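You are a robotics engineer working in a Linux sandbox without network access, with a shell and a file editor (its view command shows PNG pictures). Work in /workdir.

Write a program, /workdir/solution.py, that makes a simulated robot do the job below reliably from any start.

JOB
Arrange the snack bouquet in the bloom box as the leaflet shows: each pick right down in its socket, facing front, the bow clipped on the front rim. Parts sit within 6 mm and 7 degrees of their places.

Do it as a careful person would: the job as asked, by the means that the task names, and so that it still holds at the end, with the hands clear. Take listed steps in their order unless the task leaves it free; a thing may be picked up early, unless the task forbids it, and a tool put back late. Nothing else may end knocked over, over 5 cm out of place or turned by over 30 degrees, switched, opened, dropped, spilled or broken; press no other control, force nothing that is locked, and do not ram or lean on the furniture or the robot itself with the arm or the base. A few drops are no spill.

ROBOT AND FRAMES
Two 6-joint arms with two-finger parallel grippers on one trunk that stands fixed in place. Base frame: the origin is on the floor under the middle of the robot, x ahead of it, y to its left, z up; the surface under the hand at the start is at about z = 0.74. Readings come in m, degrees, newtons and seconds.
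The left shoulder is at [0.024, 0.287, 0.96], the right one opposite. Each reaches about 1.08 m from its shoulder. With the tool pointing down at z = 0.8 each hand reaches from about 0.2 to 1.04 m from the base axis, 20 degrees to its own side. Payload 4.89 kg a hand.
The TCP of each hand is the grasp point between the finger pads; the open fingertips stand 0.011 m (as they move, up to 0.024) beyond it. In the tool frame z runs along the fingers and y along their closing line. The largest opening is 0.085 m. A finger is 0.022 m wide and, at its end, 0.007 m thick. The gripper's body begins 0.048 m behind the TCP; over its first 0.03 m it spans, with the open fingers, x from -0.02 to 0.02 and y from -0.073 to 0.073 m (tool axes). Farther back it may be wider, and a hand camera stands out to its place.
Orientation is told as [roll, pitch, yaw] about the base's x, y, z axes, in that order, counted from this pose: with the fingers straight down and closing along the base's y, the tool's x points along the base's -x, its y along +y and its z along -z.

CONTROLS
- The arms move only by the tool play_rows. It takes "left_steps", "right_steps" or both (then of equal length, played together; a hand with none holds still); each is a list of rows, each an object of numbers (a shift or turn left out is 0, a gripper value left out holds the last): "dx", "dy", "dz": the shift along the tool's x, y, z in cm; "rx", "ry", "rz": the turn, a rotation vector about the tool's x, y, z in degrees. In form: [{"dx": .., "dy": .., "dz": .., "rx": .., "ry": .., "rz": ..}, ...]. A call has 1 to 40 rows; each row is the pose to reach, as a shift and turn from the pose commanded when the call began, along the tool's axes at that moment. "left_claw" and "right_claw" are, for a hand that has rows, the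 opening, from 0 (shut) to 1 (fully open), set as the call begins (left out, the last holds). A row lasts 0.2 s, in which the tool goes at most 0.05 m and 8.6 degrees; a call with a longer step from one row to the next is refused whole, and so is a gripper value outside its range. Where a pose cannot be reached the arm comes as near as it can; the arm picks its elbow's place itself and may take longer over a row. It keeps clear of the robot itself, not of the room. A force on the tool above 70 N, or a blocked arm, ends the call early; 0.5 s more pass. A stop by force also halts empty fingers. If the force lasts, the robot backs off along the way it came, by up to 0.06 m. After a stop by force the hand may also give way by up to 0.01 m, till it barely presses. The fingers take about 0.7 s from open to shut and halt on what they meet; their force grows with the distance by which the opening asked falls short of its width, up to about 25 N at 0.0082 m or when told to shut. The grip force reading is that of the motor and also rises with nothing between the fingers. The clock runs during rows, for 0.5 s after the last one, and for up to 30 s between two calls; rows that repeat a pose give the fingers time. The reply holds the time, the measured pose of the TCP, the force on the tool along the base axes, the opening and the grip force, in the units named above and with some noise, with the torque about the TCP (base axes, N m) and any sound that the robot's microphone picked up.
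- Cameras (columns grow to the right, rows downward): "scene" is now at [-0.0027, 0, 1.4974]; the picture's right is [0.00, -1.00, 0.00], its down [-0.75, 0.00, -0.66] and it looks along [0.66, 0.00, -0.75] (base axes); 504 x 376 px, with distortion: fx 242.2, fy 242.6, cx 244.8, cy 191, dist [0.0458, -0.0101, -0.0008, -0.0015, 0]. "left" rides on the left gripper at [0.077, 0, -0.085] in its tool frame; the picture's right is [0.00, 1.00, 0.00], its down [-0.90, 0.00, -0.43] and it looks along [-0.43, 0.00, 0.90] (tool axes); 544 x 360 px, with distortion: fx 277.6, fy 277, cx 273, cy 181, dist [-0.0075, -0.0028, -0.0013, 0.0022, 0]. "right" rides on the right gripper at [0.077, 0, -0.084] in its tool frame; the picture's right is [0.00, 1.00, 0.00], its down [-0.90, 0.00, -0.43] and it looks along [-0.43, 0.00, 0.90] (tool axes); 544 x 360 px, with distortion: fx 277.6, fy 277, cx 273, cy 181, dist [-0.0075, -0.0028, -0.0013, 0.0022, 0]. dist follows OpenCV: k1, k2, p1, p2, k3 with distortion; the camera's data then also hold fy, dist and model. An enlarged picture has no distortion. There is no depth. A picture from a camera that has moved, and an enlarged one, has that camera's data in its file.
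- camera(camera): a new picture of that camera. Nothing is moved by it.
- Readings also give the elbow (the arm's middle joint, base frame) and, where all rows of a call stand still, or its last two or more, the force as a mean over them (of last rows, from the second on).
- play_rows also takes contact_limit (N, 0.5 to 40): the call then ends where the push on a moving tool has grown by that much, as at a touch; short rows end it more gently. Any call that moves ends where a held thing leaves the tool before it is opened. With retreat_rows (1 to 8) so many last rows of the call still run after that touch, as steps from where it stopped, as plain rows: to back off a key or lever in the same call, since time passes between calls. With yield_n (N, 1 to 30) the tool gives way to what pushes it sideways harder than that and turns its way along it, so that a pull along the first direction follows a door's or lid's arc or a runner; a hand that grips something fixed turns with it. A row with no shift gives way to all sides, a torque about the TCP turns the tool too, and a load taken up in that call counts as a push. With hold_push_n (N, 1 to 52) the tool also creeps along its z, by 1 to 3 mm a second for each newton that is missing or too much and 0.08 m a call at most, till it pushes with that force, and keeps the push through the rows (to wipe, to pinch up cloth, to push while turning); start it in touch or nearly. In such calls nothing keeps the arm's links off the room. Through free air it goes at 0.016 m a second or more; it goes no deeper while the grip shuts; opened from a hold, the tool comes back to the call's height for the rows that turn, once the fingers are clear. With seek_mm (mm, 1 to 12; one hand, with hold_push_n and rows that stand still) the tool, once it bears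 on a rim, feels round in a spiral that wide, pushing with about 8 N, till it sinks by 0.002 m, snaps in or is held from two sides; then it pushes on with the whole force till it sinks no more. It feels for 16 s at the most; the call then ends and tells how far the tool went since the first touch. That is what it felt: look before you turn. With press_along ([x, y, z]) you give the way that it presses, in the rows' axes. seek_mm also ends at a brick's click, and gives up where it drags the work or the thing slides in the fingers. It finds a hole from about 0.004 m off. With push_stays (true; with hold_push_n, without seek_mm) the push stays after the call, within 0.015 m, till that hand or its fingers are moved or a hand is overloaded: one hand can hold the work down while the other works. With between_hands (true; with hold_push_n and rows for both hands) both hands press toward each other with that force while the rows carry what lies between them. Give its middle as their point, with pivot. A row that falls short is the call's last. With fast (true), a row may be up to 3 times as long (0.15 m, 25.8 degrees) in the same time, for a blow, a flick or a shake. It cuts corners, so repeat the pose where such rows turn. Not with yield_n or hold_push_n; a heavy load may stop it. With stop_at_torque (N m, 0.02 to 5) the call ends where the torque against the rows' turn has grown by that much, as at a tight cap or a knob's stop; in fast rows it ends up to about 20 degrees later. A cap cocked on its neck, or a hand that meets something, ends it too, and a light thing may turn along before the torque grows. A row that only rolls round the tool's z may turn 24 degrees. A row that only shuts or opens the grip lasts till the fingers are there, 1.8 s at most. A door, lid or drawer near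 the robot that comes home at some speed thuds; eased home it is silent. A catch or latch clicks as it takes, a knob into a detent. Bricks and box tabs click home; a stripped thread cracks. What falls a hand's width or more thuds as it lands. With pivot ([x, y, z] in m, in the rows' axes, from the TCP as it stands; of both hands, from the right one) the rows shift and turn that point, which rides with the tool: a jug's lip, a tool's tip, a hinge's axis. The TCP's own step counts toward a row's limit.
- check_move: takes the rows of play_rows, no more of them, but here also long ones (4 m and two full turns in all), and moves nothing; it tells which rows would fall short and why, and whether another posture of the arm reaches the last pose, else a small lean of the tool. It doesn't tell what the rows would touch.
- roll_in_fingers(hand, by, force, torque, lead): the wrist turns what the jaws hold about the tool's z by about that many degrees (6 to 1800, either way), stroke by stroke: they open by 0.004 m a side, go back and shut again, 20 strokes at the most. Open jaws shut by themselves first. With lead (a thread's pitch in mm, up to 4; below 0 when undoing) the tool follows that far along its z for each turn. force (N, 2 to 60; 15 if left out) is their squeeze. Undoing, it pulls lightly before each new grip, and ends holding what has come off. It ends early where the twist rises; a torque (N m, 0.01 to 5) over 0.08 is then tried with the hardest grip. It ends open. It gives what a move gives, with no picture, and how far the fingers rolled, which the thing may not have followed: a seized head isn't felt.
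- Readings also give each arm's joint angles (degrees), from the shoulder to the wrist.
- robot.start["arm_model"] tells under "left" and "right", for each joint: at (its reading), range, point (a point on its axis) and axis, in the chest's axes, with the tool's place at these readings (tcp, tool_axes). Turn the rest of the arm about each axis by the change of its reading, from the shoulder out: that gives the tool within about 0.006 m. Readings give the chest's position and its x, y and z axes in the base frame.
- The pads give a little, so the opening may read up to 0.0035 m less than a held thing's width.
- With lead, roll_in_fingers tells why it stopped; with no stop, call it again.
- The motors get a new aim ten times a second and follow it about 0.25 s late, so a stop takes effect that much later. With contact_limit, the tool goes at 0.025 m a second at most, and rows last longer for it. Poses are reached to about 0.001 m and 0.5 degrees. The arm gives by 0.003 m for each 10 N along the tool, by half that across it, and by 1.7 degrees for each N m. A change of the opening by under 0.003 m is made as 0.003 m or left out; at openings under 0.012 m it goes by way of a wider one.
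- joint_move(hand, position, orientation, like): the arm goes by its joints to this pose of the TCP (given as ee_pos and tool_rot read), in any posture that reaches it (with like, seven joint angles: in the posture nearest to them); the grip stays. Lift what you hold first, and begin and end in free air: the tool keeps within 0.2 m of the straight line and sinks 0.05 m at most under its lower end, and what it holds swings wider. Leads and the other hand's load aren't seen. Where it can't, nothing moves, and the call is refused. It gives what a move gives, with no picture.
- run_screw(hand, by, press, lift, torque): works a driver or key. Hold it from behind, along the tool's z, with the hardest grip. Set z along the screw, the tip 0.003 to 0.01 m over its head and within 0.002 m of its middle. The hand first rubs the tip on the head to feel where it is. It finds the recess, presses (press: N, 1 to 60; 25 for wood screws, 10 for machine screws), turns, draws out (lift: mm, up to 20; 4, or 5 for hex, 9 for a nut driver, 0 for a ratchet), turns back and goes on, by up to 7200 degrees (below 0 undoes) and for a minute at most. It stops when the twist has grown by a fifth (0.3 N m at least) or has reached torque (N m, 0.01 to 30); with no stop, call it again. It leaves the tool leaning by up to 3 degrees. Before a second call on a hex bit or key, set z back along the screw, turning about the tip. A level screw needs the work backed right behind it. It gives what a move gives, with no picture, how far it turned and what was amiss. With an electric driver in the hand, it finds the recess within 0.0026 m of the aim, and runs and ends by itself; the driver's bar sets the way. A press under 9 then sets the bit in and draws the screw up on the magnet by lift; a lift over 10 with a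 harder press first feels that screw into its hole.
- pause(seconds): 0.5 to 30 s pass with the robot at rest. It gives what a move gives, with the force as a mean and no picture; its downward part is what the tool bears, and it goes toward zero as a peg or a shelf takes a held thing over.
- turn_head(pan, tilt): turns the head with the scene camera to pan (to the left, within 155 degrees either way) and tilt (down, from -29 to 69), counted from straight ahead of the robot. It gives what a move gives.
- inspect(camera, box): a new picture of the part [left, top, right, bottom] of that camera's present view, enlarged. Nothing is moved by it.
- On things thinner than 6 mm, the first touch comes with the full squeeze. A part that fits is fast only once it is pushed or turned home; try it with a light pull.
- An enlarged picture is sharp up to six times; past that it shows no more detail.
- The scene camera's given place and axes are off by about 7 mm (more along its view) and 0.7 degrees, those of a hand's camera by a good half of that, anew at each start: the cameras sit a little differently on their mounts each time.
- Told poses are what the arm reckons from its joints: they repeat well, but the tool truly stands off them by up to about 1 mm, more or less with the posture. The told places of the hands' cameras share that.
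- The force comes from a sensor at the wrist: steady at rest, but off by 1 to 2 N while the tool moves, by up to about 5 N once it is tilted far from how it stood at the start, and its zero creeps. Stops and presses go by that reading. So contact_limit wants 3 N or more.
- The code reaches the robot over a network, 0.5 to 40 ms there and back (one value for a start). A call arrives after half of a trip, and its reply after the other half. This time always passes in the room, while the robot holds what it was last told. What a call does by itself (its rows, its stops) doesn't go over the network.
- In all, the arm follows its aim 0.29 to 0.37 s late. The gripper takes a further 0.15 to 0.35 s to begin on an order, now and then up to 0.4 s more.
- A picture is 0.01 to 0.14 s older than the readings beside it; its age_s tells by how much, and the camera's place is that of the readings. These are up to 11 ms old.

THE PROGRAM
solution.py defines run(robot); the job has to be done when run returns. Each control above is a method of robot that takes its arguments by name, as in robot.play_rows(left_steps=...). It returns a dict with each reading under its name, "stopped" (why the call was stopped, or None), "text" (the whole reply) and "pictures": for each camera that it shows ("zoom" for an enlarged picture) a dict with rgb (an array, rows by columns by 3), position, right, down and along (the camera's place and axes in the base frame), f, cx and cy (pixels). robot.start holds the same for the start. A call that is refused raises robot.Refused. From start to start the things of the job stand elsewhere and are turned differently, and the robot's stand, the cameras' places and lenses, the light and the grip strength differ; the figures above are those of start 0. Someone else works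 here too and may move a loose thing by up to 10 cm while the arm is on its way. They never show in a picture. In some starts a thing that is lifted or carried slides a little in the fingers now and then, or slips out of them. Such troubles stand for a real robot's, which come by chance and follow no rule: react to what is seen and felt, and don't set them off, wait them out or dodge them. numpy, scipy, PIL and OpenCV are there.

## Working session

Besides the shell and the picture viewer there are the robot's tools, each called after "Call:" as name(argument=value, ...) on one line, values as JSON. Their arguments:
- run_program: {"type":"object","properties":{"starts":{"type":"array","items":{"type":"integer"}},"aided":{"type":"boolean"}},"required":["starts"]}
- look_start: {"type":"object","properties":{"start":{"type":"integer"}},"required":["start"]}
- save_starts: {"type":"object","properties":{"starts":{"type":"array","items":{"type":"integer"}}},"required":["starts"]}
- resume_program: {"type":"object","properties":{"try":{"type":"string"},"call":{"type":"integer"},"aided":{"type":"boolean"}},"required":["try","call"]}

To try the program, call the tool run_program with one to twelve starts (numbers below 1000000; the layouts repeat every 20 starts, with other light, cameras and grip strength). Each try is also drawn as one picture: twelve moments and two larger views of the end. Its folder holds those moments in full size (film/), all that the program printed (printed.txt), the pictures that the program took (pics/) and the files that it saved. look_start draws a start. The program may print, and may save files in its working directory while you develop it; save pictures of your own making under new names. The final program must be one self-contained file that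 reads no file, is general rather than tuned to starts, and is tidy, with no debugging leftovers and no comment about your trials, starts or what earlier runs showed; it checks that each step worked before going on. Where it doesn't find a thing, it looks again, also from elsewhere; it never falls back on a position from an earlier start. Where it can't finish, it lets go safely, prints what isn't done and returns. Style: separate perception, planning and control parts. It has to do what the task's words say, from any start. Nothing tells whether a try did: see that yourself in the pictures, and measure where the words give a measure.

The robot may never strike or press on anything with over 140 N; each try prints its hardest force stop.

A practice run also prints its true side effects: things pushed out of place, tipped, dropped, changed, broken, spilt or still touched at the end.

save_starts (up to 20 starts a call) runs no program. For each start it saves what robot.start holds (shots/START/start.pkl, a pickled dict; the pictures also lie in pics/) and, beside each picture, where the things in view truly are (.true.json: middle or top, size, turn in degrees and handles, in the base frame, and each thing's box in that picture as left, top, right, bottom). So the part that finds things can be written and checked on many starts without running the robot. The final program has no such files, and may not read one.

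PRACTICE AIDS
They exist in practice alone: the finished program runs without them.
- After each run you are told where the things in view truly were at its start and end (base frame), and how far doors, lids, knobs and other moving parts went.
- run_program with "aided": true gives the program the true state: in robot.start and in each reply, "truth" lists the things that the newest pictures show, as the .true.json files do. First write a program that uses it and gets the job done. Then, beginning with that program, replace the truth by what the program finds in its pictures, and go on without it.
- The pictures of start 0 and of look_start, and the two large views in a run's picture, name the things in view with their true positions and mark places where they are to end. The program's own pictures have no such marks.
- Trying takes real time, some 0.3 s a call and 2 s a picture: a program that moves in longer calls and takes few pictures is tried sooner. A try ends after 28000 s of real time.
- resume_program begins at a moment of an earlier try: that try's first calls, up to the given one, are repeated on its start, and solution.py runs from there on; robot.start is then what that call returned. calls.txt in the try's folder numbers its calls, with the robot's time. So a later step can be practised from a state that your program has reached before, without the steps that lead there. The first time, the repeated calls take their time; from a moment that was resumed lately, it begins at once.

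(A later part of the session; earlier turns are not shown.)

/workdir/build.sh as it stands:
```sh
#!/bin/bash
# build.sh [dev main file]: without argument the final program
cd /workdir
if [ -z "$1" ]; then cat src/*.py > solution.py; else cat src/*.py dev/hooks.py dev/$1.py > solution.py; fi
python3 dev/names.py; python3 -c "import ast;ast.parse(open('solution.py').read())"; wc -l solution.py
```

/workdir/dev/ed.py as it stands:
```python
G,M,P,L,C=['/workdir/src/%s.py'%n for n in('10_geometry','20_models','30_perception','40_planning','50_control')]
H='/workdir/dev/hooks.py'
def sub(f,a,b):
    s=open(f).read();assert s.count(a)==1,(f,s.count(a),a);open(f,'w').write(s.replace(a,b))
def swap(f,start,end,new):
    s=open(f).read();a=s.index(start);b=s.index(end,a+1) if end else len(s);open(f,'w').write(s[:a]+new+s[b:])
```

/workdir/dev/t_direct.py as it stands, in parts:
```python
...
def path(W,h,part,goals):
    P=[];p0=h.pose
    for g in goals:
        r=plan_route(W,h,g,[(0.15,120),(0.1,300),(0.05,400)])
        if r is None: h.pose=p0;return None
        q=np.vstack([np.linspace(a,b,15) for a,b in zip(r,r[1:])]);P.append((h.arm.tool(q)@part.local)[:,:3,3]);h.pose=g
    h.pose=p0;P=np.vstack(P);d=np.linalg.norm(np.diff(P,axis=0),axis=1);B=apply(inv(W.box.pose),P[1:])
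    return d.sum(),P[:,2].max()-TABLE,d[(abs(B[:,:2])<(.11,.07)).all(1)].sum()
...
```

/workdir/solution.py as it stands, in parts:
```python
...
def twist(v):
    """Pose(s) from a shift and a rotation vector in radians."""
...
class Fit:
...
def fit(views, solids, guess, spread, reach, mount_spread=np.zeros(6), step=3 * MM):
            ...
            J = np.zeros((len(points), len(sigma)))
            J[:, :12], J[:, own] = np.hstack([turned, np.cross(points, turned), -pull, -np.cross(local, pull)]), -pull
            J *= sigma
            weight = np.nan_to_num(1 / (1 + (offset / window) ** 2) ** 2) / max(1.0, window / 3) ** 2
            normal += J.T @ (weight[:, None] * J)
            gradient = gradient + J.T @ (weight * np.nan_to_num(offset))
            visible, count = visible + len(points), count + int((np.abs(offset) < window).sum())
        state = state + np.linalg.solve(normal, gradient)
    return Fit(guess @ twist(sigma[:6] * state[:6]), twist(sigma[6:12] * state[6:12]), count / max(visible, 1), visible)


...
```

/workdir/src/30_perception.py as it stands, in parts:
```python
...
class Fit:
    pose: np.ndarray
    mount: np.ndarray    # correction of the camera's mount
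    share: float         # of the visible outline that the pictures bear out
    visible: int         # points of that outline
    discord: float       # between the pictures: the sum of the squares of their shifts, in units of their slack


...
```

```bash
cd /workdir && sed -n 431,840p src/50_control.py
```

```text
            self.move(helper, tool)
            views.append(helper.view(points, 0.02, self.arms(), MM))
        if len(views) < 2:
            raise NoWay(f"no room to look at the {kind.name} in the hand")
        hand.pause(0.5)
        found = find_held(views + [hand.view(points, 0.02, self.arms())], part, hand.pose, hand.gap)
        if found is None:
            raise NoWay(f"the {kind.name} is not to be seen in the hand")
        part.local = inv(hand.pose) @ found

    def audit(self):
        """Look from several sides at what has newly been put in the box, and go after what does not stand there."""
        world, box = self.world, self.world.box
        self.go_after()
        parts = [part for part in world.load(box) if part.home and not part.checked]
        if not parts:
            return
        points = np.vstack([apply(box.pose, ring(95, 56, 69))] + [signs_of(part) for part in parts])
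        views = self.look_round(self.nearest_hand(box.pose[:3, 3]), points, 0.03, world.things(box, *self.hands), 4,
                                (35, 50), (0.34, 0.42), world.things(*parts, *self.hands))
        self.locate(box, views, 0)
        for part in parts:
            part.checked = presence(views, part, world.things(part, *self.hands)) > 0.57
        self.go_after([part for part in parts if not part.checked])

    def go_after(self, parts=()):
        """Find the box and the racks if they are in doubt, and then these parts and others that have got away."""
        for part in parts:
            self.lose(part)
            part.doubted = True
        for stand in self.world.stands():
            if stand.doubted:
                self.find_again(stand)
        for part in [part for part in self.world.missing if part.doubted]:
            part.doubted = False
            self.recover(part.model, part.pose[:3, 3])

    # ---- handling ----

    def grasp(self, hand, part, grip, width, pinched=False):
        """From a little way off, close the fingers on a part; at its very end they may touch what it lies on."""
        goal = part.pose @ grip
        part.misses += 1
        if hand.feel(goal, 2 * MM):
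            if apart(hand.pose, goal)[0] > 0.008:
                raise Trouble(f"the fingers met something on their way to the {part.model.name}")
            hand.line(hand.pose @ shift(z=fingertip(hand.gap) - fingertip(width)))
        hand.fingers(0)
        if not max(width - 0.008, EMPTY) < hand.gap < width + 0.009:
            raise Trouble(f"the fingers did not close on the {part.model.name}")
        part.pass_to(hand)
        part.misses, part.pinched = 0, pinched

    def take(self, hand, part, grip):
        """Take a part by its head, and draw it out of where it stands or leans."""
        stand, kind, axis = part.carrier, part.model, way_out(part.model, part.pose)
        self.make_way_for(hand)
        if stand:
            self.open_to(hand, FULL_GAP)
            self.hover(hand, backed_off(part.pose @ grip, axis, LIFT), stand)
            if kind is BOW:
                part.local = inv(stand.pose) @ find_on_post(hand.view(signs_of(part), 0.06, self.arms()), part.pose)
        self.open_to(hand, kind.opening)
        self.move(hand, backed_off(part.pose @ grip, axis, LIFT))
        try:
            self.grasp(hand, part, grip, kind.thickness)
        except Trouble:
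            gone = hand.gap < EMPTY
            self.withdraw(hand, kind.opening, axis)
            if stand:
                self.hover(hand, hand.pose, stand)
                if gone:
                    self.lose(part)
            raise
        if stand:
            hand.feel(pose(axis * LIFT) @ hand.pose, 4 * MM, 12)
        else:
            self.lift(hand, part, unit(axis + 1.1 * UP))

    def lift(self, hand, part, liked):
        """Take a loose part into the open, and see that what it lay at has stayed in its place."""
        stands = self.world.stands_at(part)
        self.ease_out(hand, liked, 10)
        for stand in stands:
            self.watch(hand, stand)

    def pick_up(self, part, seat):
        """Lift a loose part: by its head if the fingers get round that well, or else with a pinch, for which it may
        first have to be drawn into the open."""
        world, kind = self.world, part.model
        for _ in range(3):
            found = self.study(kind, part.pose, part)
            if found is None:
                self.lose(part)
                raise Trouble(f"the {kind.name} is not where it lay")
            part.local = found
            cost, hand, grip = plan_fetch(world, part, seat)
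            rescue = None if cost + 3 * part.misses < 8 else plan_rescue(world, part, seat)
            if rescue:
                return self.pinch(part, *rescue)
            drag = None if min(cost, abs(cost - DETOUR)) + 3 * part.misses < 14 else plan_drag(world, part)
            if drag:
                self.drag(part, *drag)
            elif np.isfinite(cost):
                return self.take(hand, part, grip)
            else:
                break
        raise NoWay(f"no way to pick up the {kind.name} where it lies")

    def drag(self, part, hand, tool, step):
        self.make_way_for(hand)
        self.open_to(hand, 0)
        self.move(hand, pose(UP * 0.03) @ tool)
        part.misses += 1
        if hand.feel(pose(UP * -0.015) @ tool, MM):
            hand.bear_down(6, step)
        hand.feel(pose(UP * 0.03) @ hand.pose, 4 * MM, 20)

    def pinch(self, part, hand, grip, width, opening):
        world, tool = self.world, part.pose @ grip
        self.make_way_for(hand)
        self.open_to(hand, opening)
        self.move(hand, tool @ shift(z=-LIFT))
        view = hand.view(signs_of(part), 0.04, self.arms())
        if presence([view], part, world.things(part, *self.hands)) < 0.25 and not part.misses:
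            part.misses += 1
            raise Trouble(f"the {part.model.name} is not where it lay")
        try:
            self.grasp(hand, part, grip, width, pinched=True)
        except Trouble:
            self.withdraw(hand, opening, -tool[:3, 2])
            raise
        self.lift(hand, part, -tool[:3, 2])

    def hand_over(self, giver, part, seat):
        """Give a pinched part to the other hand, which takes it by its head."""
        world, kind, taker = self.world, part.model, self.world.other(giver)
        grips, costs = box_grips(world, taker, part, seat)
        _, place = plan_meeting(world, giver, kind, inv(part.local), grips, costs)
        if place is None or part.misses > 1:
            raise NoWay(f"no way to pass the {kind.name} from hand to hand")
        self.move(giver, place @ inv(part.local))
        if kind is not BOW:
            self.gauge(giver, part)
        cost, grip = plan_taking(world, giver, kind, giver.pose, part.pose, grips, costs, room=MM)
        if np.isinf(cost):
            raise NoWay(f"the {kind.name} has slid too far in the fingers")
        self.open_to(taker, kind.opening)
        self.move(taker, backed_off(part.pose @ grip, part.pose[:3, 2], LIFT))
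        try:
            self.grasp(taker, part, grip, kind.thickness)
        except Trouble:
            self.withdraw(taker, kind.opening, part.pose[:3, 2])
            raise
        self.withdraw(giver, giver.gap + 0.02, -giver.pose[:3, 2])
        self.rest(giver)

    def push_in(self, hand, part, tool):
        """Push a pick from just over its socket right down.

        False if it stops short, if nothing drags on it, or if it meets no bottom.
        """
        axis, halfway = part.pose[:3, 2], part.model.way_in[2][2, 3]

        def left():
            return (hand.pose - tool(0))[:3, 3] @ axis

        def drag():
            """The force along the stick, and how much of it may come from rubbing on the socket's outside."""
            extra = hand.force() - free
            return extra @ axis, FRICTION * np.linalg.norm(np.cross(extra, axis))

        free = hand.force()
        if hand.feel(tool(halfway), MM, 10) and left() > halfway + 0.005:
            return False
        push, rub = drag()
        if push < max(1.5, 0.8 + rub):
            hand.feel(tool(halfway / 2), MM, 10)
            push, rub = drag()
            hand.line(tool(left() + 0.005))
            back, back_rub = drag()
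            if push - back < max(1.5, 0.6 + rub + back_rub) or -back < 0.2 * push:
                return False
        if not hand.feel(tool(-0.009), MM, 9) or left() > 0.008:
            return False
        for force, enough in ((16, 0.0015), (28, 0.004)):
            if left() > enough:
                hand.feel(tool(-0.009), MM, force)
        return True

    def clip_on(self, hand, part, tool):
        """Push the bow down on the rim as far as the grip holds; False if its clip does not take the rim."""
        free = hand.force()
        hand.feel(tool(part.model.way_in[2][2, 3]), MM, FIRM)
        return hand.is_caught(free)

    def press_home(self, bow, seat):
        """Press the bow right down on the rim with the shut fingertips, no harder than it takes."""
        box = self.world.box
        hand, press = plan_press(self.world, bow, seat)

        def tool(offset):
            return box.pose @ pose(offset) @ press

        self.open_to(hand, 0)
        self.hover(hand, tool(BEFORE_PRESS), box)
        self.move(hand, tool(BEFORE_PRESS))
        hand.feel(tool(BEFORE_PRESS * UP), 2 * MM, 6)
        for force in (15, 28, 40, 50):
            touched = hand.feel(tool(-0.022 * UP), MM, force if force <= 40 else TOUCH)
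            if force > 40:
                hand.bear_down(force)
            left = (hand.pose - box.pose @ press)[2, 3]
            if left < 0.0025:
                break
        hand.feel(pose(UP * 0.008) @ hand.pose, 2 * MM, 40)
        hand.feel(tool(BEFORE_PRESS), 3 * MM, 20)
        if not touched or left < -0.006:
            self.go_after([bow])
        if not -0.006 <= left < 0.004:
            raise Trouble("the bow did not go home")
        bow.local, bow.home = seat, True

    def set_in(self, hand, part, seat):
        """Take the held part to its seat and let it go there."""
        world, kind, box = self.world, part.model, self.world.box
        clear, over, _ = (shift(*NUDGES[part.misses % len(NUDGES)]) @ T for T in kind.way_in)

        def tool(offset):
            return box.pose @ seat @ offset @ inv(part.local)

        def lowered(height):
            return tool(shift(*over[:2, 3], height))

        self.move(hand, plan_station(world, hand, part, tool(clear)))
        self.gauge(hand, part)
        if kind is BOW and abs(part.local[1, 2]) > np.sin(np.radians(MOST_SKEW)):
            raise NoWay("the bow sits too much askew in the fingers to be pushed on")
        if np.isinf(world.mover(hand, hand.gap).strain(np.array([[tool(over), lowered(0)]]), -0.0035)):
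            raise NoWay(f"no room to put the {kind.name} in as it is held")
        gauged = hand.gap
        self.hover(hand, tool(clear), box)
        self.move(hand, tool(clear))
        self.watch(hand, box)
        if abs(hand.gap - gauged) > MM:
            raise Trouble(f"the {kind.name} has slid in the fingers")
        blocked = (all(hand.feel(tool(over), 2 * MM, force) for force in (TOUCH, 6))
                   and apart(hand.pose, tool(over))[0] > 0.003)
        if not blocked:
            hand.settle(tool(over))
        if blocked or not (self.clip_on if kind is BOW else self.push_in)(hand, part, lowered):
            part.misses += 1
            if not blocked:
                hand.feel(tool(over), 2 * MM, 30)
            hand.feel(tool(clear), 2 * MM, 10)
            raise Trouble(f"the {kind.name} did not go into its seat")
        part.carrier, part.home = box, kind is not BOW
        part.local = seat if part.home else seat @ shift(z=0.012)
        self.withdraw(hand, kind.opening, part.pose[:3, 2])

    def withdraw(self, hand, opening, up):
        """Open the fingers and draw them back."""
        hand.fingers(opening)
        hand.feel(backed_off(hand.pose, up, LIFT), 4 * MM, 6)

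    def park(self, hand):
        """Take a hand out of the way; one that holds a part stays over the table."""
        if self.world.load(hand):
            place = self.world.bare[0] + (0, 0.1 * hand.arm.sign, hand.pose[2, 3] - TABLE)
            self.move(hand, above(self.world, hand, pose(place, hand.pose[:3, :3]), self.world.racks[1]))
        else:
            self.rest(hand)

    def lay_down(self, hand, part):
        """Lower a held part onto bare table and let it go."""
        self.make_way_for(hand)
        tool = plan_laying(self.world, hand, part)
        self.move(hand, pose(UP * LIFT) @ tool)
        hand.feel(tool, 2 * MM)
        self.lose(part)
        self.withdraw(hand, hand.gap + 0.016, UP)

    # ---- the job ----

    def held(self):
        return [part for hand in self.hands for part in self.world.load(hand)]

    def attempt(self, action, *arguments):
        """The trouble that an action meets, or None."""
        try:
            action(*arguments)
        except Trouble as trouble:
            self.take_stock(trouble)
            return trouble
        return None

    def take_stock(self, trouble):
        """After a trouble, make sure of what is held and of where things stand."""
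        for _ in range(3):
            print(f"Trouble: {trouble}.")
            for stand in self.world.stands():
                stand.doubted |= isinstance(trouble, Bump)
            try:
                return self.go_after([part for part in self.held() if part.carrier.is_empty()])
            except Trouble as further:
                trouble = further

    def persist(self, action, *arguments):
        """Whether an action goes through within a few attempts."""
        return any(self.attempt(action, *arguments) is None for _ in range(3))

    def fetch(self, kind, seat, choice):
        """Get a part of the kind into a hand: first one astray at the box, then one from a rack, then a loose one."""
        world = self.world
        plans = [(*plan_fetch(world, part, seat), part) for part in world.waiting(kind) if part.carrier]

        def order(plan):
            return world.box not in world.stands_at(plan[3]), plan[0]

        plans = sorted((plan for plan in plans if np.isfinite(plan[0])), key=order)[:1]
        plans = sorted(plans + [(np.inf, None, None, part) for part in world.waiting(kind) if not part.carrier],
                       key=order)
        if not plans:
            raise NoWay(f"no grip takes the {kind.name} to its place")
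        _, hand, grip, part = plans[choice % len(plans)]
        if hand:
            self.take(hand, part, grip)
        else:
            self.pick_up(part, seat)

    def fill(self, kind, seat, choice):
        """Fill one seat, going on from where things stand."""
        self.go_after()
        for part in self.held():
            if part.model is not kind:
                self.lay_down(part.carrier, part)
        if not (self.held() or kind is BOW and self.world.waiting(BOW)[0].carrier is self.world.box):
            self.fetch(kind, seat, choice)
        for part in self.held():
            if part.pinched:
                self.hand_over(part.carrier, part, seat)
            self.set_in(part.carrier, part, seat)
        if kind is BOW:
            self.press_home(*self.world.waiting(BOW), seat)

    def empty_seats(self, step):
        return [(kind, seat) for kind, seat in step
                if not any(part.home and part.local is seat for part in self.world.parts)]

    def let_go(self):
        for _ in range(3):
            for part in self.held():
                self.attempt(self.lay_down, part.carrier, part)

    def work_on(self, step, searching):
        """Fill a step's empty seats; picks that are not at hand are searched for, or else left for later."""
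        for kind, seat in self.empty_seats(step):
            stuck = 0
            for choice in range(TRIES):
                if not self.empty_seats([(kind, seat)]):
                    break
                if searching and not self.world.waiting(kind):
                    self.persist(self.hunt, kind)
                if not self.world.waiting(kind):
                    break
                stuck = stuck + 1 if isinstance(self.attempt(self.fill, kind, seat, choice), NoWay) else 0
                if stuck > 1 and not self.held():
                    break
                if stuck > 1:
                    self.let_go()
                    stuck = 0
            self.let_go()

    def complete(self, step):
        self.work_on(step, searching=False)
        for _ in range(2):
            self.work_on(step, searching=True)
            self.persist(self.audit)
            if not self.empty_seats(step):
                break

    def arrange(self):
        """Do the steps in their order; then try once more what could not be done in its turn."""
        if self.persist(self.survey):
            for step in LEAFLET + LEAFLET:
                if self.empty_seats(step):
                    self.complete(step)

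    def finish(self):
        """Leave the hands empty and clear, and tell what is not done."""
        self.let_go()
        for hand in self.hands:
            self.attempt(self.rest, hand)
        for number, step in enumerate(LEAFLET, 1):
            for kind, _ in self.empty_seats(step):
                print(f"Not done: in step {number}, one {kind.name} is not in its place.")


def run(robot):
    job = Job(robot)
    try:
        job.arrange()
    finally:
        job.finish()
```

```bash
cd /workdir && python3 - <<'E'
import sys
sys.path.insert(0,'/workdir/dev')
from ed import *
sub(P,"    discord: float       # between the pictures: the sum of the squares of their shifts, in units of their slack\n","")
sub(P,"""    return Fit(guess @ twist(sigma[:6] * state[:6]), twist(sigma[6:12] * state[6:12]),
               count / max(visible, 1), visible, state[12:] @ state[12:])""","""    return Fit(guess @ twist(sigma[:6] * state[:6]), twist(sigma[6:12] * state[6:12]), count / max(visible, 1), visible)""")
E
grep -n discord src/*; ./build.sh; awk 'length>120{print FILENAME": "FNR": "length}' solution.py; python3 -m pyflakes solution.py 2>&1 | head; grep -n "open(\|pickle\|truth\|start[0-9]" solution.py; cp solution.py dev/solution_run048.py; rm -rf dev/src_run048; cp -r src dev/src_run048; df -h . | tail -1
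```

```text
2239 solution.py
python3.13: No module named pyflakes
/dev/vda        252G   15G   67G  19% /
```

Call:
run_program(starts=[144,145,146,147,148,149,150,151,152,153,154,155])

```text
start 144: the program ran to its end; ended at 1738 s after 705 calls; force stops 0; side effects: none; picture: runs/048_start144/film.png
truly, at the start (base frame, m): bloom box middle [0.746, 0.079, 0.774], turned -84.0 degrees; pink daisy pick middle [0.608, -0.233, 0.801], turned -90.0 degrees; white daisy pick middle [0.668, -0.137, 0.801], turned -90.0 degrees; white daisy pick middle [0.668, -0.233, 0.801], turned -90.0 degrees; pink daisy pick middle [0.717, -0.159, 0.762], turned -146.0 degrees; owl pick middle [0.794, -0.138, 0.828], turned -90.0 degrees; greeting pick middle [0.734, -0.234, 0.823], turned -90.0 degrees; owl pick middle [0.793, -0.234, 0.828], turned -90.0 degrees; coconut pick middle [0.546, 0.381, 0.837], turned -96.0 degrees; wafer pick middle [0.605, 0.375, 0.848], turned -96.0 degrees; wafer pick middle [0.596, 0.28, 0.848], turned -96.0 degrees; coconut pick middle [0.537, 0.286, 0.837], turned -96.0 degrees; money pick middle [0.669, 0.369, 0.874], turned -96.0 degrees; money pick middle [0.66, 0.273, 0.874], turned -96.0 degrees; money pick middle [0.729, 0.363, 0.874], turned -96.0 degrees; clip-on bow middle [0.609, -0.137, 0.786], turned -90.0 degrees
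truly, at the end (base frame, m): bloom box middle [0.747, 0.079, 0.774], turned -84.0 degrees; pink daisy pick middle [0.694, 0.147, 0.821], turned -82.0 degrees; white daisy pick middle [0.699, 0.098, 0.823], turned -81.0 degrees; white daisy pick middle [0.704, 0.05, 0.823], turned -86.0 degrees; pink daisy pick middle [0.709, 0.001, 0.821], turned -83.0 degrees; owl pick middle [0.74, 0.013, 0.847], turned -84.0 degrees; greeting pick middle [0.733, 0.078, 0.845], turned -85.0 degrees; owl pick middle [0.727, 0.142, 0.847], turned -84.0 degrees; coconut pick middle [0.744, 0.179, 0.852], turned -86.0 degrees; wafer pick middle [0.75, 0.118, 0.869], turned -84.0 degrees; wafer pick middle [0.758, 0.041, 0.869], turned -84.0 degrees; coconut pick middle [0.764, -0.019, 0.852], turned -83.0 degrees; money pick middle [0.776, 0.165, 0.89], turned -84.0 degrees; money pick middle [0.785, 0.082, 0.896], turned -83.0 degrees; money pick middle [0.793, 0.0, 0.89], turned -84.0 degrees; clip-on bow middle [0.686, 0.073, 0.795], turned -84.0 degrees
Trouble: the fingers did not close on the pink daisy.

start 145: the program ran to its end; ended at 1678 s after 719 calls; force stops 0; side effects: none; picture: runs/048_start145/film.png
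truly, at the start (base frame, m): bloom box middle [0.53, -0.046, 0.774], turned -155.0 degrees; pink daisy pick middle [0.516, -0.292, 0.801], turned -97.0 degrees; white daisy pick middle [0.587, -0.203, 0.801], turned -97.0 degrees; white daisy pick middle [0.576, -0.299, 0.801], turned -97.0 degrees; pink daisy pick middle [0.646, -0.21, 0.801], turned -97.0 degrees; owl pick middle [0.712, -0.218, 0.828], turned -97.0 degrees; greeting pick middle [0.641, -0.306, 0.823], turned -97.0 degrees; owl pick middle [0.701, -0.313, 0.828], turned -97.0 degrees; coconut pick middle [0.455, 0.25, 0.837], turned -95.0 degrees; wafer pick middle [0.514, 0.245, 0.848], turned -95.0 degrees; wafer pick middle [0.506, 0.149, 0.848], turned -95.0 degrees; coconut pick middle [0.447, 0.154, 0.837], turned -95.0 degrees; money pick middle [0.578, 0.24, 0.874], turned -95.0 degrees; money pick middle [0.57, 0.144, 0.874], turned -95.0 degrees; money pick middle [0.638, 0.235, 0.874], turned -95.0 degrees; clip-on bow middle [0.529, -0.196, 0.786], turned -97.0 degrees
truly, at the end (base frame, m): bloom box middle [0.529, -0.048, 0.774], turned -154.0 degrees; pink daisy pick middle [0.575, 0.025, 0.821], turned -152.0 degrees; white daisy pick middle [0.531, 0.004, 0.823], turned -153.0 degrees; white daisy pick middle [0.487, -0.017, 0.823], turned -154.0 degrees; pink daisy pick middle [0.443, -0.039, 0.821], turned -151.0 degrees; owl pick middle [0.465, -0.063, 0.847], turned -154.0 degrees; greeting pick middle [0.523, -0.035, 0.845], turned -155.0 degrees; owl pick middle [0.581, -0.007, 0.847], turned -154.0 degrees; coconut pick middle [0.622, -0.011, 0.852], turned -155.0 degrees; wafer pick middle [0.567, -0.038, 0.869], turned -157.0 degrees; wafer pick middle [0.497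, -0.071, 0.869], turned -157.0 degrees; coconut pick middle [0.443, -0.098, 0.852], turned -155.0 degrees; money pick middle [0.62, -0.047, 0.89], turned -156.0 degrees; money pick middle [0.545, -0.083, 0.896], turned -155.0 degrees; money pick middle [0.471, -0.119, 0.89], turned -156.0 degrees; clip-on bow middle [0.504, 0.008, 0.794], turned -154.0 degrees
Trouble: the money did not go into its seat.
Trouble: the money did not go into its seat.
Trouble: the money did not go into its seat.

start 146: the program ran to its end; ended at 1883 s after 762 calls; force stops 1, the hardest at 118 N; side effects: none; picture: runs/048_start146/film.png
truly, at the start (base frame, m): bloom box middle [0.655, -0.036, 0.774], turned -17.0 degrees; pink daisy pick middle [0.604, -0.315, 0.749], turned -144.0 degrees; white daisy pick middle [0.669, -0.199, 0.801], turned -78.0 degrees; white daisy pick middle [0.688, -0.293, 0.801], turned -78.0 degrees; pink daisy pick middle [0.727, -0.187, 0.801], turned -78.0 degrees; owl pick middle [0.792, -0.174, 0.828], turned -78.0 degrees; greeting pick middle [0.753, -0.28, 0.823], turned -78.0 degrees; owl pick middle [0.811, -0.268, 0.828], turned -78.0 degrees; coconut pick middle [0.461, 0.229, 0.837], turned -60.0 degrees; wafer pick middle [0.513, 0.259, 0.848], turned -60.0 degrees; wafer pick middle [0.561, 0.175, 0.848], turned -60.0 degrees; coconut pick middle [0.509, 0.146, 0.837], turned -60.0 degrees; money pick middle [0.568, 0.29, 0.874], turned -60.0 degrees; money pick middle [0.616, 0.207, 0.874], turned -60.0 degrees; money pick middle [0.621, 0.32, 0.874], turned -60.0 degrees; clip-on bow middle [0.611, -0.211, 0.786], turned -78.0 degrees
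truly, at the end (base frame, m): bloom box middle [0.654, -0.036, 0.774], turned -17.0 degrees; pink daisy pick middle [0.712, -0.101, 0.821], turned -13.0 degrees; white daisy pick middle [0.617, -0.072, 0.823], turned -17.0 degrees; white daisy pick middle [0.665, -0.087, 0.823], turned -14.0 degrees; pink daisy pick middle [0.571, -0.059, 0.821], turned -13.0 degrees; owl pick middle [0.712, -0.068, 0.848], turned -18.0 degrees; greeting pick middle [0.65, -0.049, 0.845], turned -16.0 degrees; owl pick middle [0.588, -0.031, 0.847], turned -17.0 degrees; coconut pick middle [0.561, 0.0, 0.852], turned -17.0 degrees; wafer pick middle [0.619, -0.017, 0.869], turned -18.0 degrees; wafer pick middle [0.693, -0.039, 0.87], turned -18.0 degrees; coconut pick middle [0.752, -0.057, 0.852], turned -14.0 degrees; money pick middle [0.586, 0.025, 0.89], turned -18.0 degrees; money pick middle [0.744, -0.023, 0.89], turned -17.0 degrees; money pick middle [0.665, 0.001, 0.896], turned -17.0 degrees; clip-on bow middle [0.637, -0.095, 0.794], turned -17.0 degrees
Trouble: the fingers did not close on the pink daisy.
Trouble: stopped in row 4 (left hand): the force on the tool passed its limit at 118 N (the readings are from after the stop); the commanded pose is now the measured one.

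start 147: the program ran to its end; ended at 1813 s after 735 calls; force stops 0; side effects: none; picture: runs/048_start147/film.png
truly, at the start (base frame, m): bloom box middle [0.625, 0.085, 0.774], turned -76.0 degrees; pink daisy pick middle [0.458, -0.212, 0.801], turned -104.0 degrees; white daisy pick middle [0.531, -0.135, 0.762], turned 0.0 degrees; white daisy pick middle [0.517, -0.227, 0.801], turned -104.0 degrees; pink daisy pick middle [0.596, -0.138, 0.762], turned 122.0 degrees; owl pick middle [0.662, -0.165, 0.828], turned -104.0 degrees; greeting pick middle [0.58, -0.243, 0.823], turned -104.0 degrees; owl pick middle [0.638, -0.258, 0.828], turned -104.0 degrees; coconut pick middle [0.538, 0.357, 0.837], turned -94.0 degrees; wafer pick middle [0.597, 0.352, 0.848], turned -94.0 degrees; wafer pick middle [0.59, 0.257, 0.848], turned -94.0 degrees; coconut pick middle [0.53, 0.261, 0.837], turned -94.0 degrees; money pick middle [0.661, 0.347, 0.874], turned -94.0 degrees; money pick middle [0.654, 0.252, 0.874], turned -94.0 degrees; money pick middle [0.721, 0.343, 0.874], turned -94.0 degrees; clip-on bow middle [0.483, -0.12, 0.786], turned -104.0 degrees
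truly, at the end (base frame, m): bloom box middle [0.625, 0.085, 0.774], turned -76.0 degrees; pink daisy pick middle [0.564, 0.145, 0.821], turned -73.0 degrees; white daisy pick middle [0.587, 0.05, 0.823], turned -76.0 degrees; white daisy pick middle [0.575, 0.098, 0.823], turned -73.0 degrees; pink daisy pick middle [0.599, 0.003, 0.821], turned -79.0 degrees; owl pick middle [0.628, 0.019, 0.847], turned -75.0 degrees; greeting pick middle [0.612, 0.082, 0.845], turned -75.0 degrees; owl pick middle [0.597, 0.145, 0.847], turned -77.0 degrees; coconut pick middle [0.609, 0.183, 0.852], turned -76.0 degrees; wafer pick middle [0.623, 0.124, 0.869], turned -76.0 degrees; wafer pick middle [0.642, 0.049, 0.869], turned -76.0 degrees; coconut pick middle [0.656, -0.01, 0.852], turned -75.0 degrees; money pick middle [0.663, 0.094, 0.896], turned -76.0 degrees; money pick middle [0.643, 0.174, 0.89], turned -75.0 degrees; money pick middle [0.682, 0.014, 0.89], turned -76.0 degrees; clip-on bow middle [0.565, 0.073, 0.796], turned -78.0 degrees
Trouble: the fingers did not close on the white daisy.
Trouble: the fingers did not close on the pink daisy.

start 148: the program ran to its end; ended at 1825 s after 763 calls; force stops 0; side effects: none; picture: runs/048_start148/film.png
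truly, at the start (base frame, m): bloom box middle [0.608, -0.002, 0.774], turned -122.0 degrees; pink daisy pick middle [0.559, -0.348, 0.801], turned -76.0 degrees; white daisy pick middle [0.594, -0.24, 0.801], turned -76.0 degrees; white daisy pick middle [0.617, -0.333, 0.801], turned -76.0 degrees; pink daisy pick middle [0.653, -0.226, 0.801], turned -76.0 degrees; owl pick middle [0.716, -0.21, 0.828], turned -76.0 degrees; greeting pick middle [0.681, -0.317, 0.823], turned -76.0 degrees; owl pick middle [0.739, -0.303, 0.828], turned -76.0 degrees; coconut pick middle [0.484, 0.298, 0.753], turned 58.0 degrees; wafer pick middle [0.61, 0.293, 0.848], turned -74.0 degrees; wafer pick middle [0.637, 0.201, 0.848], turned -74.0 degrees; coconut pick middle [0.58, 0.185, 0.837], turned -74.0 degrees; money pick middle [0.672, 0.311, 0.874], turned -74.0 degrees; money pick middle [0.699, 0.219, 0.874], turned -74.0 degrees; money pick middle [0.73, 0.328, 0.874], turned -74.0 degrees; clip-on bow middle [0.537, -0.254, 0.786], turned -76.0 degrees
truly, at the end (base frame, m): bloom box middle [0.608, -0.001, 0.774], turned -123.0 degrees; pink daisy pick middle [0.609, 0.085, 0.821], turned -123.0 degrees; white daisy pick middle [0.583, 0.044, 0.823], turned -123.0 degrees; white daisy pick middle [0.556, 0.002, 0.823], turned -123.0 degrees; pink daisy pick middle [0.53, -0.039, 0.821], turned -122.0 degrees; owl pick middle [0.561, -0.048, 0.848], turned -124.0 degrees; greeting pick middle [0.596, 0.006, 0.845], turned -122.0 degrees; owl pick middle [0.632, 0.061, 0.848], turned -122.0 degrees; coconut pick middle [0.561, -0.089, 0.852], turned -123.0 degrees; wafer pick middle [0.635, 0.027, 0.87], turned -122.0 degrees; wafer pick middle [0.593, -0.038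, 0.869], turned -122.0 degrees; coconut pick middle [0.668, 0.078, 0.852], turned -124.0 degrees; money pick middle [0.685, 0.047, 0.89], turned -124.0 degrees; money pick middle [0.64, -0.022, 0.896], turned -122.0 degrees; money pick middle [0.596, -0.091, 0.89], turned -122.0 degrees; clip-on bow middle [0.557, 0.033, 0.794], turned -123.0 degrees
Trouble: the wafer did not go into its seat.
Trouble: the fingers did not close on the coconut.
Trouble: the coconut did not go into its seat.

start 149: the program ran to its end; ended at 2043 s after 819 calls; force stops 0; side effects: none; picture: runs/048_start149/film.png
truly, at the start (base frame, m): bloom box middle [0.692, -0.078, 0.774], turned -137.0 degrees; pink daisy pick middle [0.529, -0.372, 0.762], turned 102.0 degrees; white daisy pick middle [0.593, -0.302, 0.801], turned -100.0 degrees; white daisy pick middle [0.577, -0.397, 0.801], turned -100.0 degrees; pink daisy pick middle [0.631, -0.316, 0.762], turned 167.0 degrees; owl pick middle [0.717, -0.324, 0.828], turned -100.0 degrees; greeting pick middle [0.642, -0.408, 0.823], turned -100.0 degrees; owl pick middle [0.701, -0.419, 0.828], turned -100.0 degrees; coconut pick middle [0.587, 0.212, 0.754], turned 42.0 degrees; wafer pick middle [0.703, 0.202, 0.848], turned -97.0 degrees; wafer pick middle [0.691, 0.107, 0.848], turned -97.0 degrees; coconut pick middle [0.632, 0.114, 0.837], turned -97.0 degrees; money pick middle [0.766, 0.194, 0.874], turned -97.0 degrees; money pick middle [0.754, 0.099, 0.874], turned -97.0 degrees; money pick middle [0.826, 0.187, 0.874], turned -97.0 degrees; clip-on bow middle [0.536, -0.292, 0.786], turned -100.0 degrees
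truly, at the end (base frame, m): bloom box middle [0.69, -0.077, 0.774], turned -136.0 degrees; pink daisy pick middle [0.606, -0.096, 0.821], turned -136.0 degrees; white daisy pick middle [0.676, -0.027, 0.823], turned -138.0 degrees; white daisy pick middle [0.641, -0.062, 0.823], turned -139.0 degrees; pink daisy pick middle [0.711, 0.007, 0.821], turned -133.0 degrees; owl pick middle [0.635, -0.113, 0.848], turned -134.0 degrees; greeting pick middle [0.681, -0.067, 0.845], turned -136.0 degrees; owl pick middle [0.727, -0.022, 0.847], turned -135.0 degrees; coconut pick middle [0.625, -0.153, 0.852], turned -135.0 degrees; wafer pick middle [0.725, -0.057, 0.87], turned -136.0 degrees; wafer pick middle [0.669, -0.111, 0.87], turned -136.0 degrees; coconut pick middle [0.768, -0.014, 0.852], turned -137.0 degrees; money pick middle [0.718, -0.106, 0.896], turned -136.0 degrees; money pick middle [0.778, -0.048, 0.89], turned -136.0 degrees; money pick middle [0.659, -0.164, 0.89], turned -136.0 degrees; clip-on bow middle [0.648, -0.033, 0.795], turned -135.0 degrees
Trouble: the fingers did not close on the pink daisy.
Trouble: the fingers did not close on the pink daisy.
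Trouble: the fingers did not close on the coconut.

start 150: the program ran to its end; ended at 11194 s after 4248 calls; force stops 0; side effects: none; picture: runs/048_start150/film.png
truly, at the start (base frame, m): bloom box middle [0.542, 0.105, 0.774], turned 43.0 degrees; pink daisy pick middle [0.48, -0.282, 0.762], turned 2.0 degrees; white daisy pick middle [0.516, -0.181, 0.801], turned -88.0 degrees; white daisy pick middle [0.52, -0.277, 0.801], turned -88.0 degrees; pink daisy pick middle [0.576, -0.178, 0.801], turned -88.0 degrees; owl pick middle [0.642, -0.176, 0.828], turned -88.0 degrees; greeting pick middle [0.586, -0.274, 0.823], turned -88.0 degrees; owl pick middle [0.646, -0.272, 0.828], turned -88.0 degrees; coconut pick middle [0.521, 0.383, 0.837], turned -93.0 degrees; wafer pick middle [0.581, 0.38, 0.848], turned -93.0 degrees; wafer pick middle [0.576, 0.285, 0.848], turned -93.0 degrees; coconut pick middle [0.517, 0.287, 0.837], turned -93.0 degrees; money pick middle [0.645, 0.377, 0.874], turned -93.0 degrees; money pick middle [0.64, 0.282, 0.874], turned -93.0 degrees; money pick middle [0.705, 0.375, 0.874], turned -93.0 degrees; clip-on bow middle [0.458, -0.183, 0.786], turned -88.0 degrees
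truly, at the end (base frame, m): bloom box middle [0.598, 0.02, 0.796], turned 38.0 degrees; pink daisy pick middle [0.628, 0.102, 0.841], turned 18.0 degrees; white daisy pick middle [0.549, 0.044, 0.841], turned 44.0 degrees; white daisy pick middle [0.588, 0.074, 0.841], turned 32.0 degrees; pink daisy pick middle [0.511, 0.012, 0.841], turned 58.0 degrees; owl pick middle [0.605, 0.118, 0.809], turned 22.0 degrees; greeting pick middle [0.555, 0.076, 0.809], turned 38.0 degrees; owl pick middle [0.502, 0.039, 0.809], turned 54.0 degrees; coconut pick middle [0.472, 0.022, 0.787], turned 62.0 degrees; wafer pick middle [0.509, 0.072, 0.786], turned 47.0 degrees; wafer pick middle [0.403, -0.027, 0.747], turned 60.0 degrees; coconut pick middle [0.629, 0.143, 0.787], turned 14.0 degrees; money pick middle [0.462, 0.062, 0.756], turned 56.0 degrees; money pick middle [0.524, 0.117, 0.757], turned 38.0 degrees; money pick middle [0.593, 0.163, 0.756], turned 20.0 degrees; clip-on bow middle [0.574, 0.042, 0.857], turned 33.0 degrees
 is not where it was.
Trouble: the bloom box is not where it was.
Trouble: the bloom box is not where it was.
Trouble: the bloom box is not where it was.
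Trouble: the bloom box is not where it was.
Trouble: the bloom box is not where it was.
Trouble: the bloom box is not where it was.
Trouble: the bloom box is not where it was.
Trouble: the bloom box is not where it was.
Trouble: the bloom box is not where it was.
Trouble: the bloom box is not where it was.
Trouble: the bloom box is not where it was.
Trouble: the bloom box is not where it was.
Trouble: the bloom box is not where it was.
Trouble: the bloom box is not where it was.
Trouble: the bloom box is not where it was.
Trouble: the bloom box is not where it was.
Trouble: the bloom box is not where it was.
Trouble: the bloom box is not where it was.
Trouble: the bloom box is not where it was.
Trouble: the bloom box is not where it was.
Trouble: the bloom box is not where it was.
Trouble: the bloom box is not where it was.
Trouble: the bloom box is not where it was.
Trouble: the bloom box is not where it was.
Trouble: the bloom box is not where it was.
Trouble: the bloom box is not where it was.
Trouble: the bloom box is not where it was.
Trouble: the bloom box is not where it was.
Trouble: the bloom box is not where it was.
Trouble: the bloom box is not where it was.
Trouble: the bloom box is not where it was.
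Trouble: the bloom box is not where it was.
Trouble: the bloom box is not where it was.
Trouble: the bloom box is not where it was.
Trouble: the bloom box is not where it was.
Trouble: the bloom box is not where it was.
Trouble: the bloom box is not where it was.
Trouble: the bloom box is not where it was.
Trouble: the bloom box is not where it was.
Trouble: the bloom box is not where it was.
Trouble: the bloom box is not where it was.
Trouble: the bloom box is not where it was.
Trouble: the bloom box is not where it was.
Trouble: the bloom box is not where it was.
Trouble: the bloom box is not where it was.
Trouble: the bloom box is not where it was.
Trouble: the bloom box is not where it was.
Trouble: the bloom box is not where it was.
Trouble: the bloom box is not where it was.
Trouble: the bloom box is not where it was.
Trouble: the bloom box is not where it was.
Trouble: the bloom box is not where it was.
Trouble: the bloom box is not where it was.
Trouble: the bloom box is not where it was.
Not done: in step 3, one wafer is not in its place.
Not done: in step 5, one bow is not in its place.

start 151: the program ran to its end; ended at 1788 s after 753 calls; force stops 0; side effects: none; picture: runs/048_start151/film.png
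truly, at the start (base frame, m): bloom box middle [0.604, -0.064, 0.774], turned -38.0 degrees; pink daisy pick middle [0.568, -0.462, 0.801], turned -64.0 degrees; white daisy pick middle [0.575, -0.35, 0.771], turned -46.0 degrees; white daisy pick middle [0.622, -0.435, 0.801], turned -64.0 degrees; pink daisy pick middle [0.633, -0.323, 0.801], turned -64.0 degrees; owl pick middle [0.692, -0.293, 0.828], turned -64.0 degrees; greeting pick middle [0.681, -0.406, 0.823], turned -64.0 degrees; owl pick middle [0.734, -0.379, 0.828], turned -64.0 degrees; coconut pick middle [0.573, 0.222, 0.837], turned -99.0 degrees; wafer pick middle [0.631, 0.213, 0.848], turned -99.0 degrees; wafer pick middle [0.617, 0.118, 0.848], turned -99.0 degrees; coconut pick middle [0.558, 0.127, 0.837], turned -99.0 degrees; money pick middle [0.695, 0.203, 0.874], turned -99.0 degrees; money pick middle [0.68, 0.108, 0.874], turned -99.0 degrees; money pick middle [0.754, 0.194, 0.874], turned -99.0 degrees; clip-on bow middle [0.527, -0.376, 0.786], turned -64.0 degrees
truly, at the end (base frame, m): bloom box middle [0.604, -0.061, 0.774], turned -39.0 degrees; pink daisy pick middle [0.518, -0.051, 0.821], turned -40.0 degrees; white daisy pick middle [0.594, -0.112, 0.823], turned -38.0 degrees; white daisy pick middle [0.556, -0.081, 0.823], turned -36.0 degrees; pink daisy pick middle [0.632, -0.143, 0.821], turned -39.0 degrees; owl pick middle [0.545, -0.031, 0.847], turned -39.0 degrees; greeting pick middle [0.595, -0.072, 0.845], turned -38.0 degrees; owl pick middle [0.646, -0.112, 0.847], turned -39.0 degrees; coconut pick middle [0.531, 0.007, 0.852], turned -41.0 degrees; wafer pick middle [0.579, -0.031, 0.869], turned -39.0 degrees; wafer pick middle [0.639, -0.079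, 0.869], turned -39.0 degrees; coconut pick middle [0.686, -0.117, 0.852], turned -37.0 degrees; money pick middle [0.564, 0.021, 0.89], turned -39.0 degrees; money pick middle [0.628, -0.031, 0.896], turned -38.0 degrees; money pick middle [0.692, -0.083, 0.89], turned -39.0 degrees; clip-on bow middle [0.566, -0.11, 0.794], turned -40.0 degrees
Trouble: the fingers did not close on the white daisy.
Trouble: the bow did not go into its seat.

start 152: the program ran to its end; ended at 1879 s after 763 calls; force stops 0; side effects: none; picture: runs/048_start152/film.png
truly, at the start (base frame, m): bloom box middle [0.571, -0.023, 0.774], turned 139.0 degrees; pink daisy pick middle [0.466, -0.261, 0.748], turned 172.0 degrees; white daisy pick middle [0.573, -0.191, 0.801], turned -98.0 degrees; white daisy pick middle [0.559, -0.286, 0.801], turned -98.0 degrees; pink daisy pick middle [0.632, -0.2, 0.801], turned -98.0 degrees; owl pick middle [0.697, -0.209, 0.828], turned -98.0 degrees; greeting pick middle [0.624, -0.296, 0.823], turned -98.0 degrees; owl pick middle [0.683, -0.304, 0.828], turned -98.0 degrees; coconut pick middle [0.501, 0.216, 0.761], turned 81.0 degrees; wafer pick middle [0.589, 0.243, 0.848], turned -88.0 degrees; wafer pick middle [0.592, 0.147, 0.848], turned -88.0 degrees; coconut pick middle [0.532, 0.145, 0.837], turned -88.0 degrees; money pick middle [0.653, 0.245, 0.874], turned -88.0 degrees; money pick middle [0.656, 0.149, 0.874], turned -88.0 degrees; money pick middle [0.713, 0.246, 0.874], turned -88.0 degrees; clip-on bow middle [0.515, -0.183, 0.786], turned -98.0 degrees
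truly, at the end (base frame, m): bloom box middle [0.569, -0.024, 0.774], turned 139.0 degrees; pink daisy pick middle [0.544, 0.059, 0.821], turned 142.0 degrees; white daisy pick middle [0.618, -0.006, 0.823], turned 139.0 degrees; white daisy pick middle [0.581, 0.026, 0.823], turned 138.0 degrees; pink daisy pick middle [0.655, -0.038, 0.821], turned 142.0 degrees; owl pick middle [0.53, 0.029, 0.847], turned 139.0 degrees; greeting pick middle [0.579, -0.014, 0.845], turned 139.0 degrees; owl pick middle [0.627, -0.057, 0.847], turned 139.0 degrees; coconut pick middle [0.489, 0.036, 0.852], turned 141.0 degrees; wafer pick middle [0.594, -0.055, 0.869], turned 139.0 degrees; wafer pick middle [0.536, -0.004, 0.869], turned 139.0 degrees; coconut pick middle [0.639, -0.096, 0.852], turned 137.0 degrees; money pick middle [0.606, -0.107, 0.89], turned 140.0 degrees; money pick middle [0.544, -0.053, 0.896], turned 138.0 degrees; money pick middle [0.482, 0.001, 0.89], turned 139.0 degrees; clip-on bow middle [0.61, 0.021, 0.794], turned 139.0 degrees
Trouble: the fingers did not close on the pink daisy.
Trouble: the fingers did not close on the coconut.

start 153: the program ran to its end; ended at 2061 s after 857 calls; force stops 0; side effects: none; picture: runs/048_start153/film.png
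truly, at the start (base frame, m): bloom box middle [0.644, -0.098, 0.774], turned 107.0 degrees; pink daisy pick middle [0.62, -0.41, 0.748], turned -9.0 degrees; white daisy pick middle [0.704, -0.303, 0.801], turned -85.0 degrees; white daisy pick middle [0.712, -0.399, 0.801], turned -85.0 degrees; pink daisy pick middle [0.764, -0.298, 0.801], turned -85.0 degrees; owl pick middle [0.829, -0.293, 0.828], turned -85.0 degrees; greeting pick middle [0.778, -0.393, 0.823], turned -85.0 degrees; owl pick middle [0.838, -0.388, 0.828], turned -85.0 degrees; coconut pick middle [0.516, 0.196, 0.837], turned -85.0 degrees; wafer pick middle [0.576, 0.201, 0.848], turned -85.0 degrees; wafer pick middle [0.584, 0.105, 0.848], turned -85.0 degrees; coconut pick middle [0.525, 0.1, 0.837], turned -85.0 degrees; money pick middle [0.639, 0.207, 0.874], turned -85.0 degrees; money pick middle [0.648, 0.111, 0.874], turned -85.0 degrees; money pick middle [0.699, 0.212, 0.874], turned -85.0 degrees; clip-on bow middle [0.646, -0.308, 0.786], turned -85.0 degrees
truly, at the end (base frame, m): bloom box middle [0.645, -0.098, 0.774], turned 106.0 degrees; pink daisy pick middle [0.668, -0.015, 0.821], turned 105.0 degrees; white daisy pick middle [0.695, -0.109, 0.823], turned 106.0 degrees; white daisy pick middle [0.682, -0.061, 0.823], turned 106.0 degrees; pink daisy pick middle [0.709, -0.156, 0.821], turned 108.0 degrees; owl pick middle [0.676, -0.156, 0.847], turned 106.0 degrees; greeting pick middle [0.658, -0.094, 0.845], turned 107.0 degrees; owl pick middle [0.64, -0.032, 0.847], turned 106.0 degrees; coconut pick middle [0.609, -0.005, 0.852], turned 107.0 degrees; wafer pick middle [0.627, -0.063, 0.869], turned 106.0 degrees; wafer pick middle [0.649, -0.137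, 0.869], turned 106.0 degrees; coconut pick middle [0.666, -0.195, 0.852], turned 108.0 degrees; money pick middle [0.608, -0.109, 0.896], turned 106.0 degrees; money pick middle [0.631, -0.188, 0.89], turned 106.0 degrees; money pick middle [0.585, -0.03, 0.89], turned 108.0 degrees; clip-on bow middle [0.703, -0.08, 0.794], turned 106.0 degrees
Trouble: the fingers did not close on the pink daisy.
Trouble: the fingers did not close on the pink daisy.
Trouble: the fingers did not close on the pink daisy.
Trouble: the flower rack is not where it was.
Trouble: no place to look from.
Trouble: no place to look from.
Trouble: no place to look from.
Trouble: no place to look from.
Trouble: no place to look from.
Trouble: no place to look from.
Trouble: no place to look from.
Trouble: no place to look from.

start 154: the program ran to its end; ended at 2153 s after 854 calls; force stops 0; side effects: none; picture: runs/048_start154/film.png
truly, at the start (base frame, m): bloom box middle [0.63, 0.051, 0.774], turned 66.0 degrees; pink daisy pick middle [0.612, -0.321, 0.801], turned -90.0 degrees; white daisy pick middle [0.672, -0.225, 0.801], turned -90.0 degrees; white daisy pick middle [0.65, -0.316, 0.762], turned -160.0 degrees; pink daisy pick middle [0.732, -0.225, 0.801], turned -90.0 degrees; owl pick middle [0.798, -0.225, 0.828], turned -90.0 degrees; greeting pick middle [0.738, -0.321, 0.823], turned -90.0 degrees; owl pick middle [0.797, -0.321, 0.828], turned -90.0 degrees; coconut pick middle [0.531, 0.386, 0.747], turned 21.0 degrees; wafer pick middle [0.64, 0.364, 0.848], turned -85.0 degrees; wafer pick middle [0.648, 0.268, 0.848], turned -85.0 degrees; coconut pick middle [0.59, 0.204, 0.747], turned -90.0 degrees; money pick middle [0.703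, 0.369, 0.874], turned -85.0 degrees; money pick middle [0.712, 0.273, 0.874], turned -85.0 degrees; money pick middle [0.763, 0.374, 0.874], turned -85.0 degrees; clip-on bow middle [0.613, -0.225, 0.786], turned -90.0 degrees
truly, at the end (base frame, m): bloom box middle [0.63, 0.051, 0.774], turned 66.0 degrees; pink daisy pick middle [0.642, -0.034, 0.821], turned 66.0 degrees; white daisy pick middle [0.661, 0.01, 0.823], turned 64.0 degrees; white daisy pick middle [0.681, 0.056, 0.823], turned 65.0 degrees; pink daisy pick middle [0.701, 0.1, 0.821], turned 63.0 degrees; owl pick middle [0.668, 0.105, 0.848], turned 66.0 degrees; greeting pick middle [0.642, 0.046, 0.845], turned 67.0 degrees; owl pick middle [0.616, -0.014, 0.847], turned 66.0 degrees; coconut pick middle [0.583, -0.037, 0.852], turned 65.0 degrees; wafer pick middle [0.608, 0.019, 0.869], turned 67.0 degrees; wafer pick middle [0.638, 0.09, 0.87], turned 68.0 degrees; coconut pick middle [0.663, 0.146, 0.852], turned 67.0 degrees; money pick middle [0.561, -0.009, 0.89], turned 67.0 degrees; money pick middle [0.595, 0.066, 0.896], turned 66.0 degrees; money pick middle [0.627, 0.142, 0.89], turned 67.0 degrees; clip-on bow middle [0.687, 0.029, 0.795], turned 66.0 degrees
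Trouble: the fingers did not close on the white daisy.
Trouble: the fingers did not close on the coconut.
Trouble: the fingers did not close on the coconut.
Trouble: the money did not go into its seat.

start 155: the program ran to its end; ended at 1572 s after 641 calls; force stops 0; side effects: none; picture: runs/048_start155/film.png
truly, at the start (base frame, m): bloom box middle [0.481, 0.085, 0.774], turned 163.0 degrees; pink daisy pick middle [0.45, -0.263, 0.801], turned -93.0 degrees; white daisy pick middle [0.516, -0.171, 0.801], turned -93.0 degrees; white daisy pick middle [0.51, -0.267, 0.801], turned -93.0 degrees; pink daisy pick middle [0.576, -0.174, 0.801], turned -93.0 degrees; owl pick middle [0.641, -0.178, 0.828], turned -93.0 degrees; greeting pick middle [0.576, -0.27, 0.823], turned -93.0 degrees; owl pick middle [0.636, -0.274, 0.828], turned -93.0 degrees; coconut pick middle [0.399, 0.386, 0.837], turned -88.0 degrees; wafer pick middle [0.458, 0.388, 0.848], turned -88.0 degrees; wafer pick middle [0.462, 0.292, 0.848], turned -88.0 degrees; coconut pick middle [0.402, 0.29, 0.837], turned -88.0 degrees; money pick middle [0.522, 0.39, 0.874], turned -88.0 degrees; money pick middle [0.526, 0.294, 0.874], turned -88.0 degrees; money pick middle [0.582, 0.393, 0.874], turned -88.0 degrees; clip-on bow middle [0.457, -0.167, 0.786], turned -93.0 degrees
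truly, at the end (base frame, m): bloom box middle [0.481, 0.083, 0.774], turned 163.0 degrees; pink daisy pick middle [0.564, 0.105, 0.821], turned 167.0 degrees; white daisy pick middle [0.518, 0.119, 0.823], turned 159.0 degrees; white daisy pick middle [0.471, 0.134, 0.823], turned 158.0 degrees; pink daisy pick middle [0.424, 0.148, 0.821], turned 165.0 degrees; owl pick middle [0.423, 0.115, 0.847], turned 163.0 degrees; greeting pick middle [0.485, 0.096, 0.845], turned 164.0 degrees; owl pick middle [0.547, 0.077, 0.847], turned 164.0 degrees; coconut pick middle [0.574, 0.046, 0.852], turned 161.0 degrees; wafer pick middle [0.516, 0.064, 0.869], turned 162.0 degrees; wafer pick middle [0.441, 0.087, 0.869], turned 162.0 degrees; coconut pick middle [0.383, 0.105, 0.852], turned 163.0 degrees; money pick middle [0.549, 0.022, 0.89], turned 162.0 degrees; money pick middle [0.47, 0.046, 0.896], turned 162.0 degrees; money pick middle [0.392, 0.07, 0.891], turned 163.0 degrees; clip-on bow middle [0.5, 0.141, 0.794], turned 163.0 degrees
```

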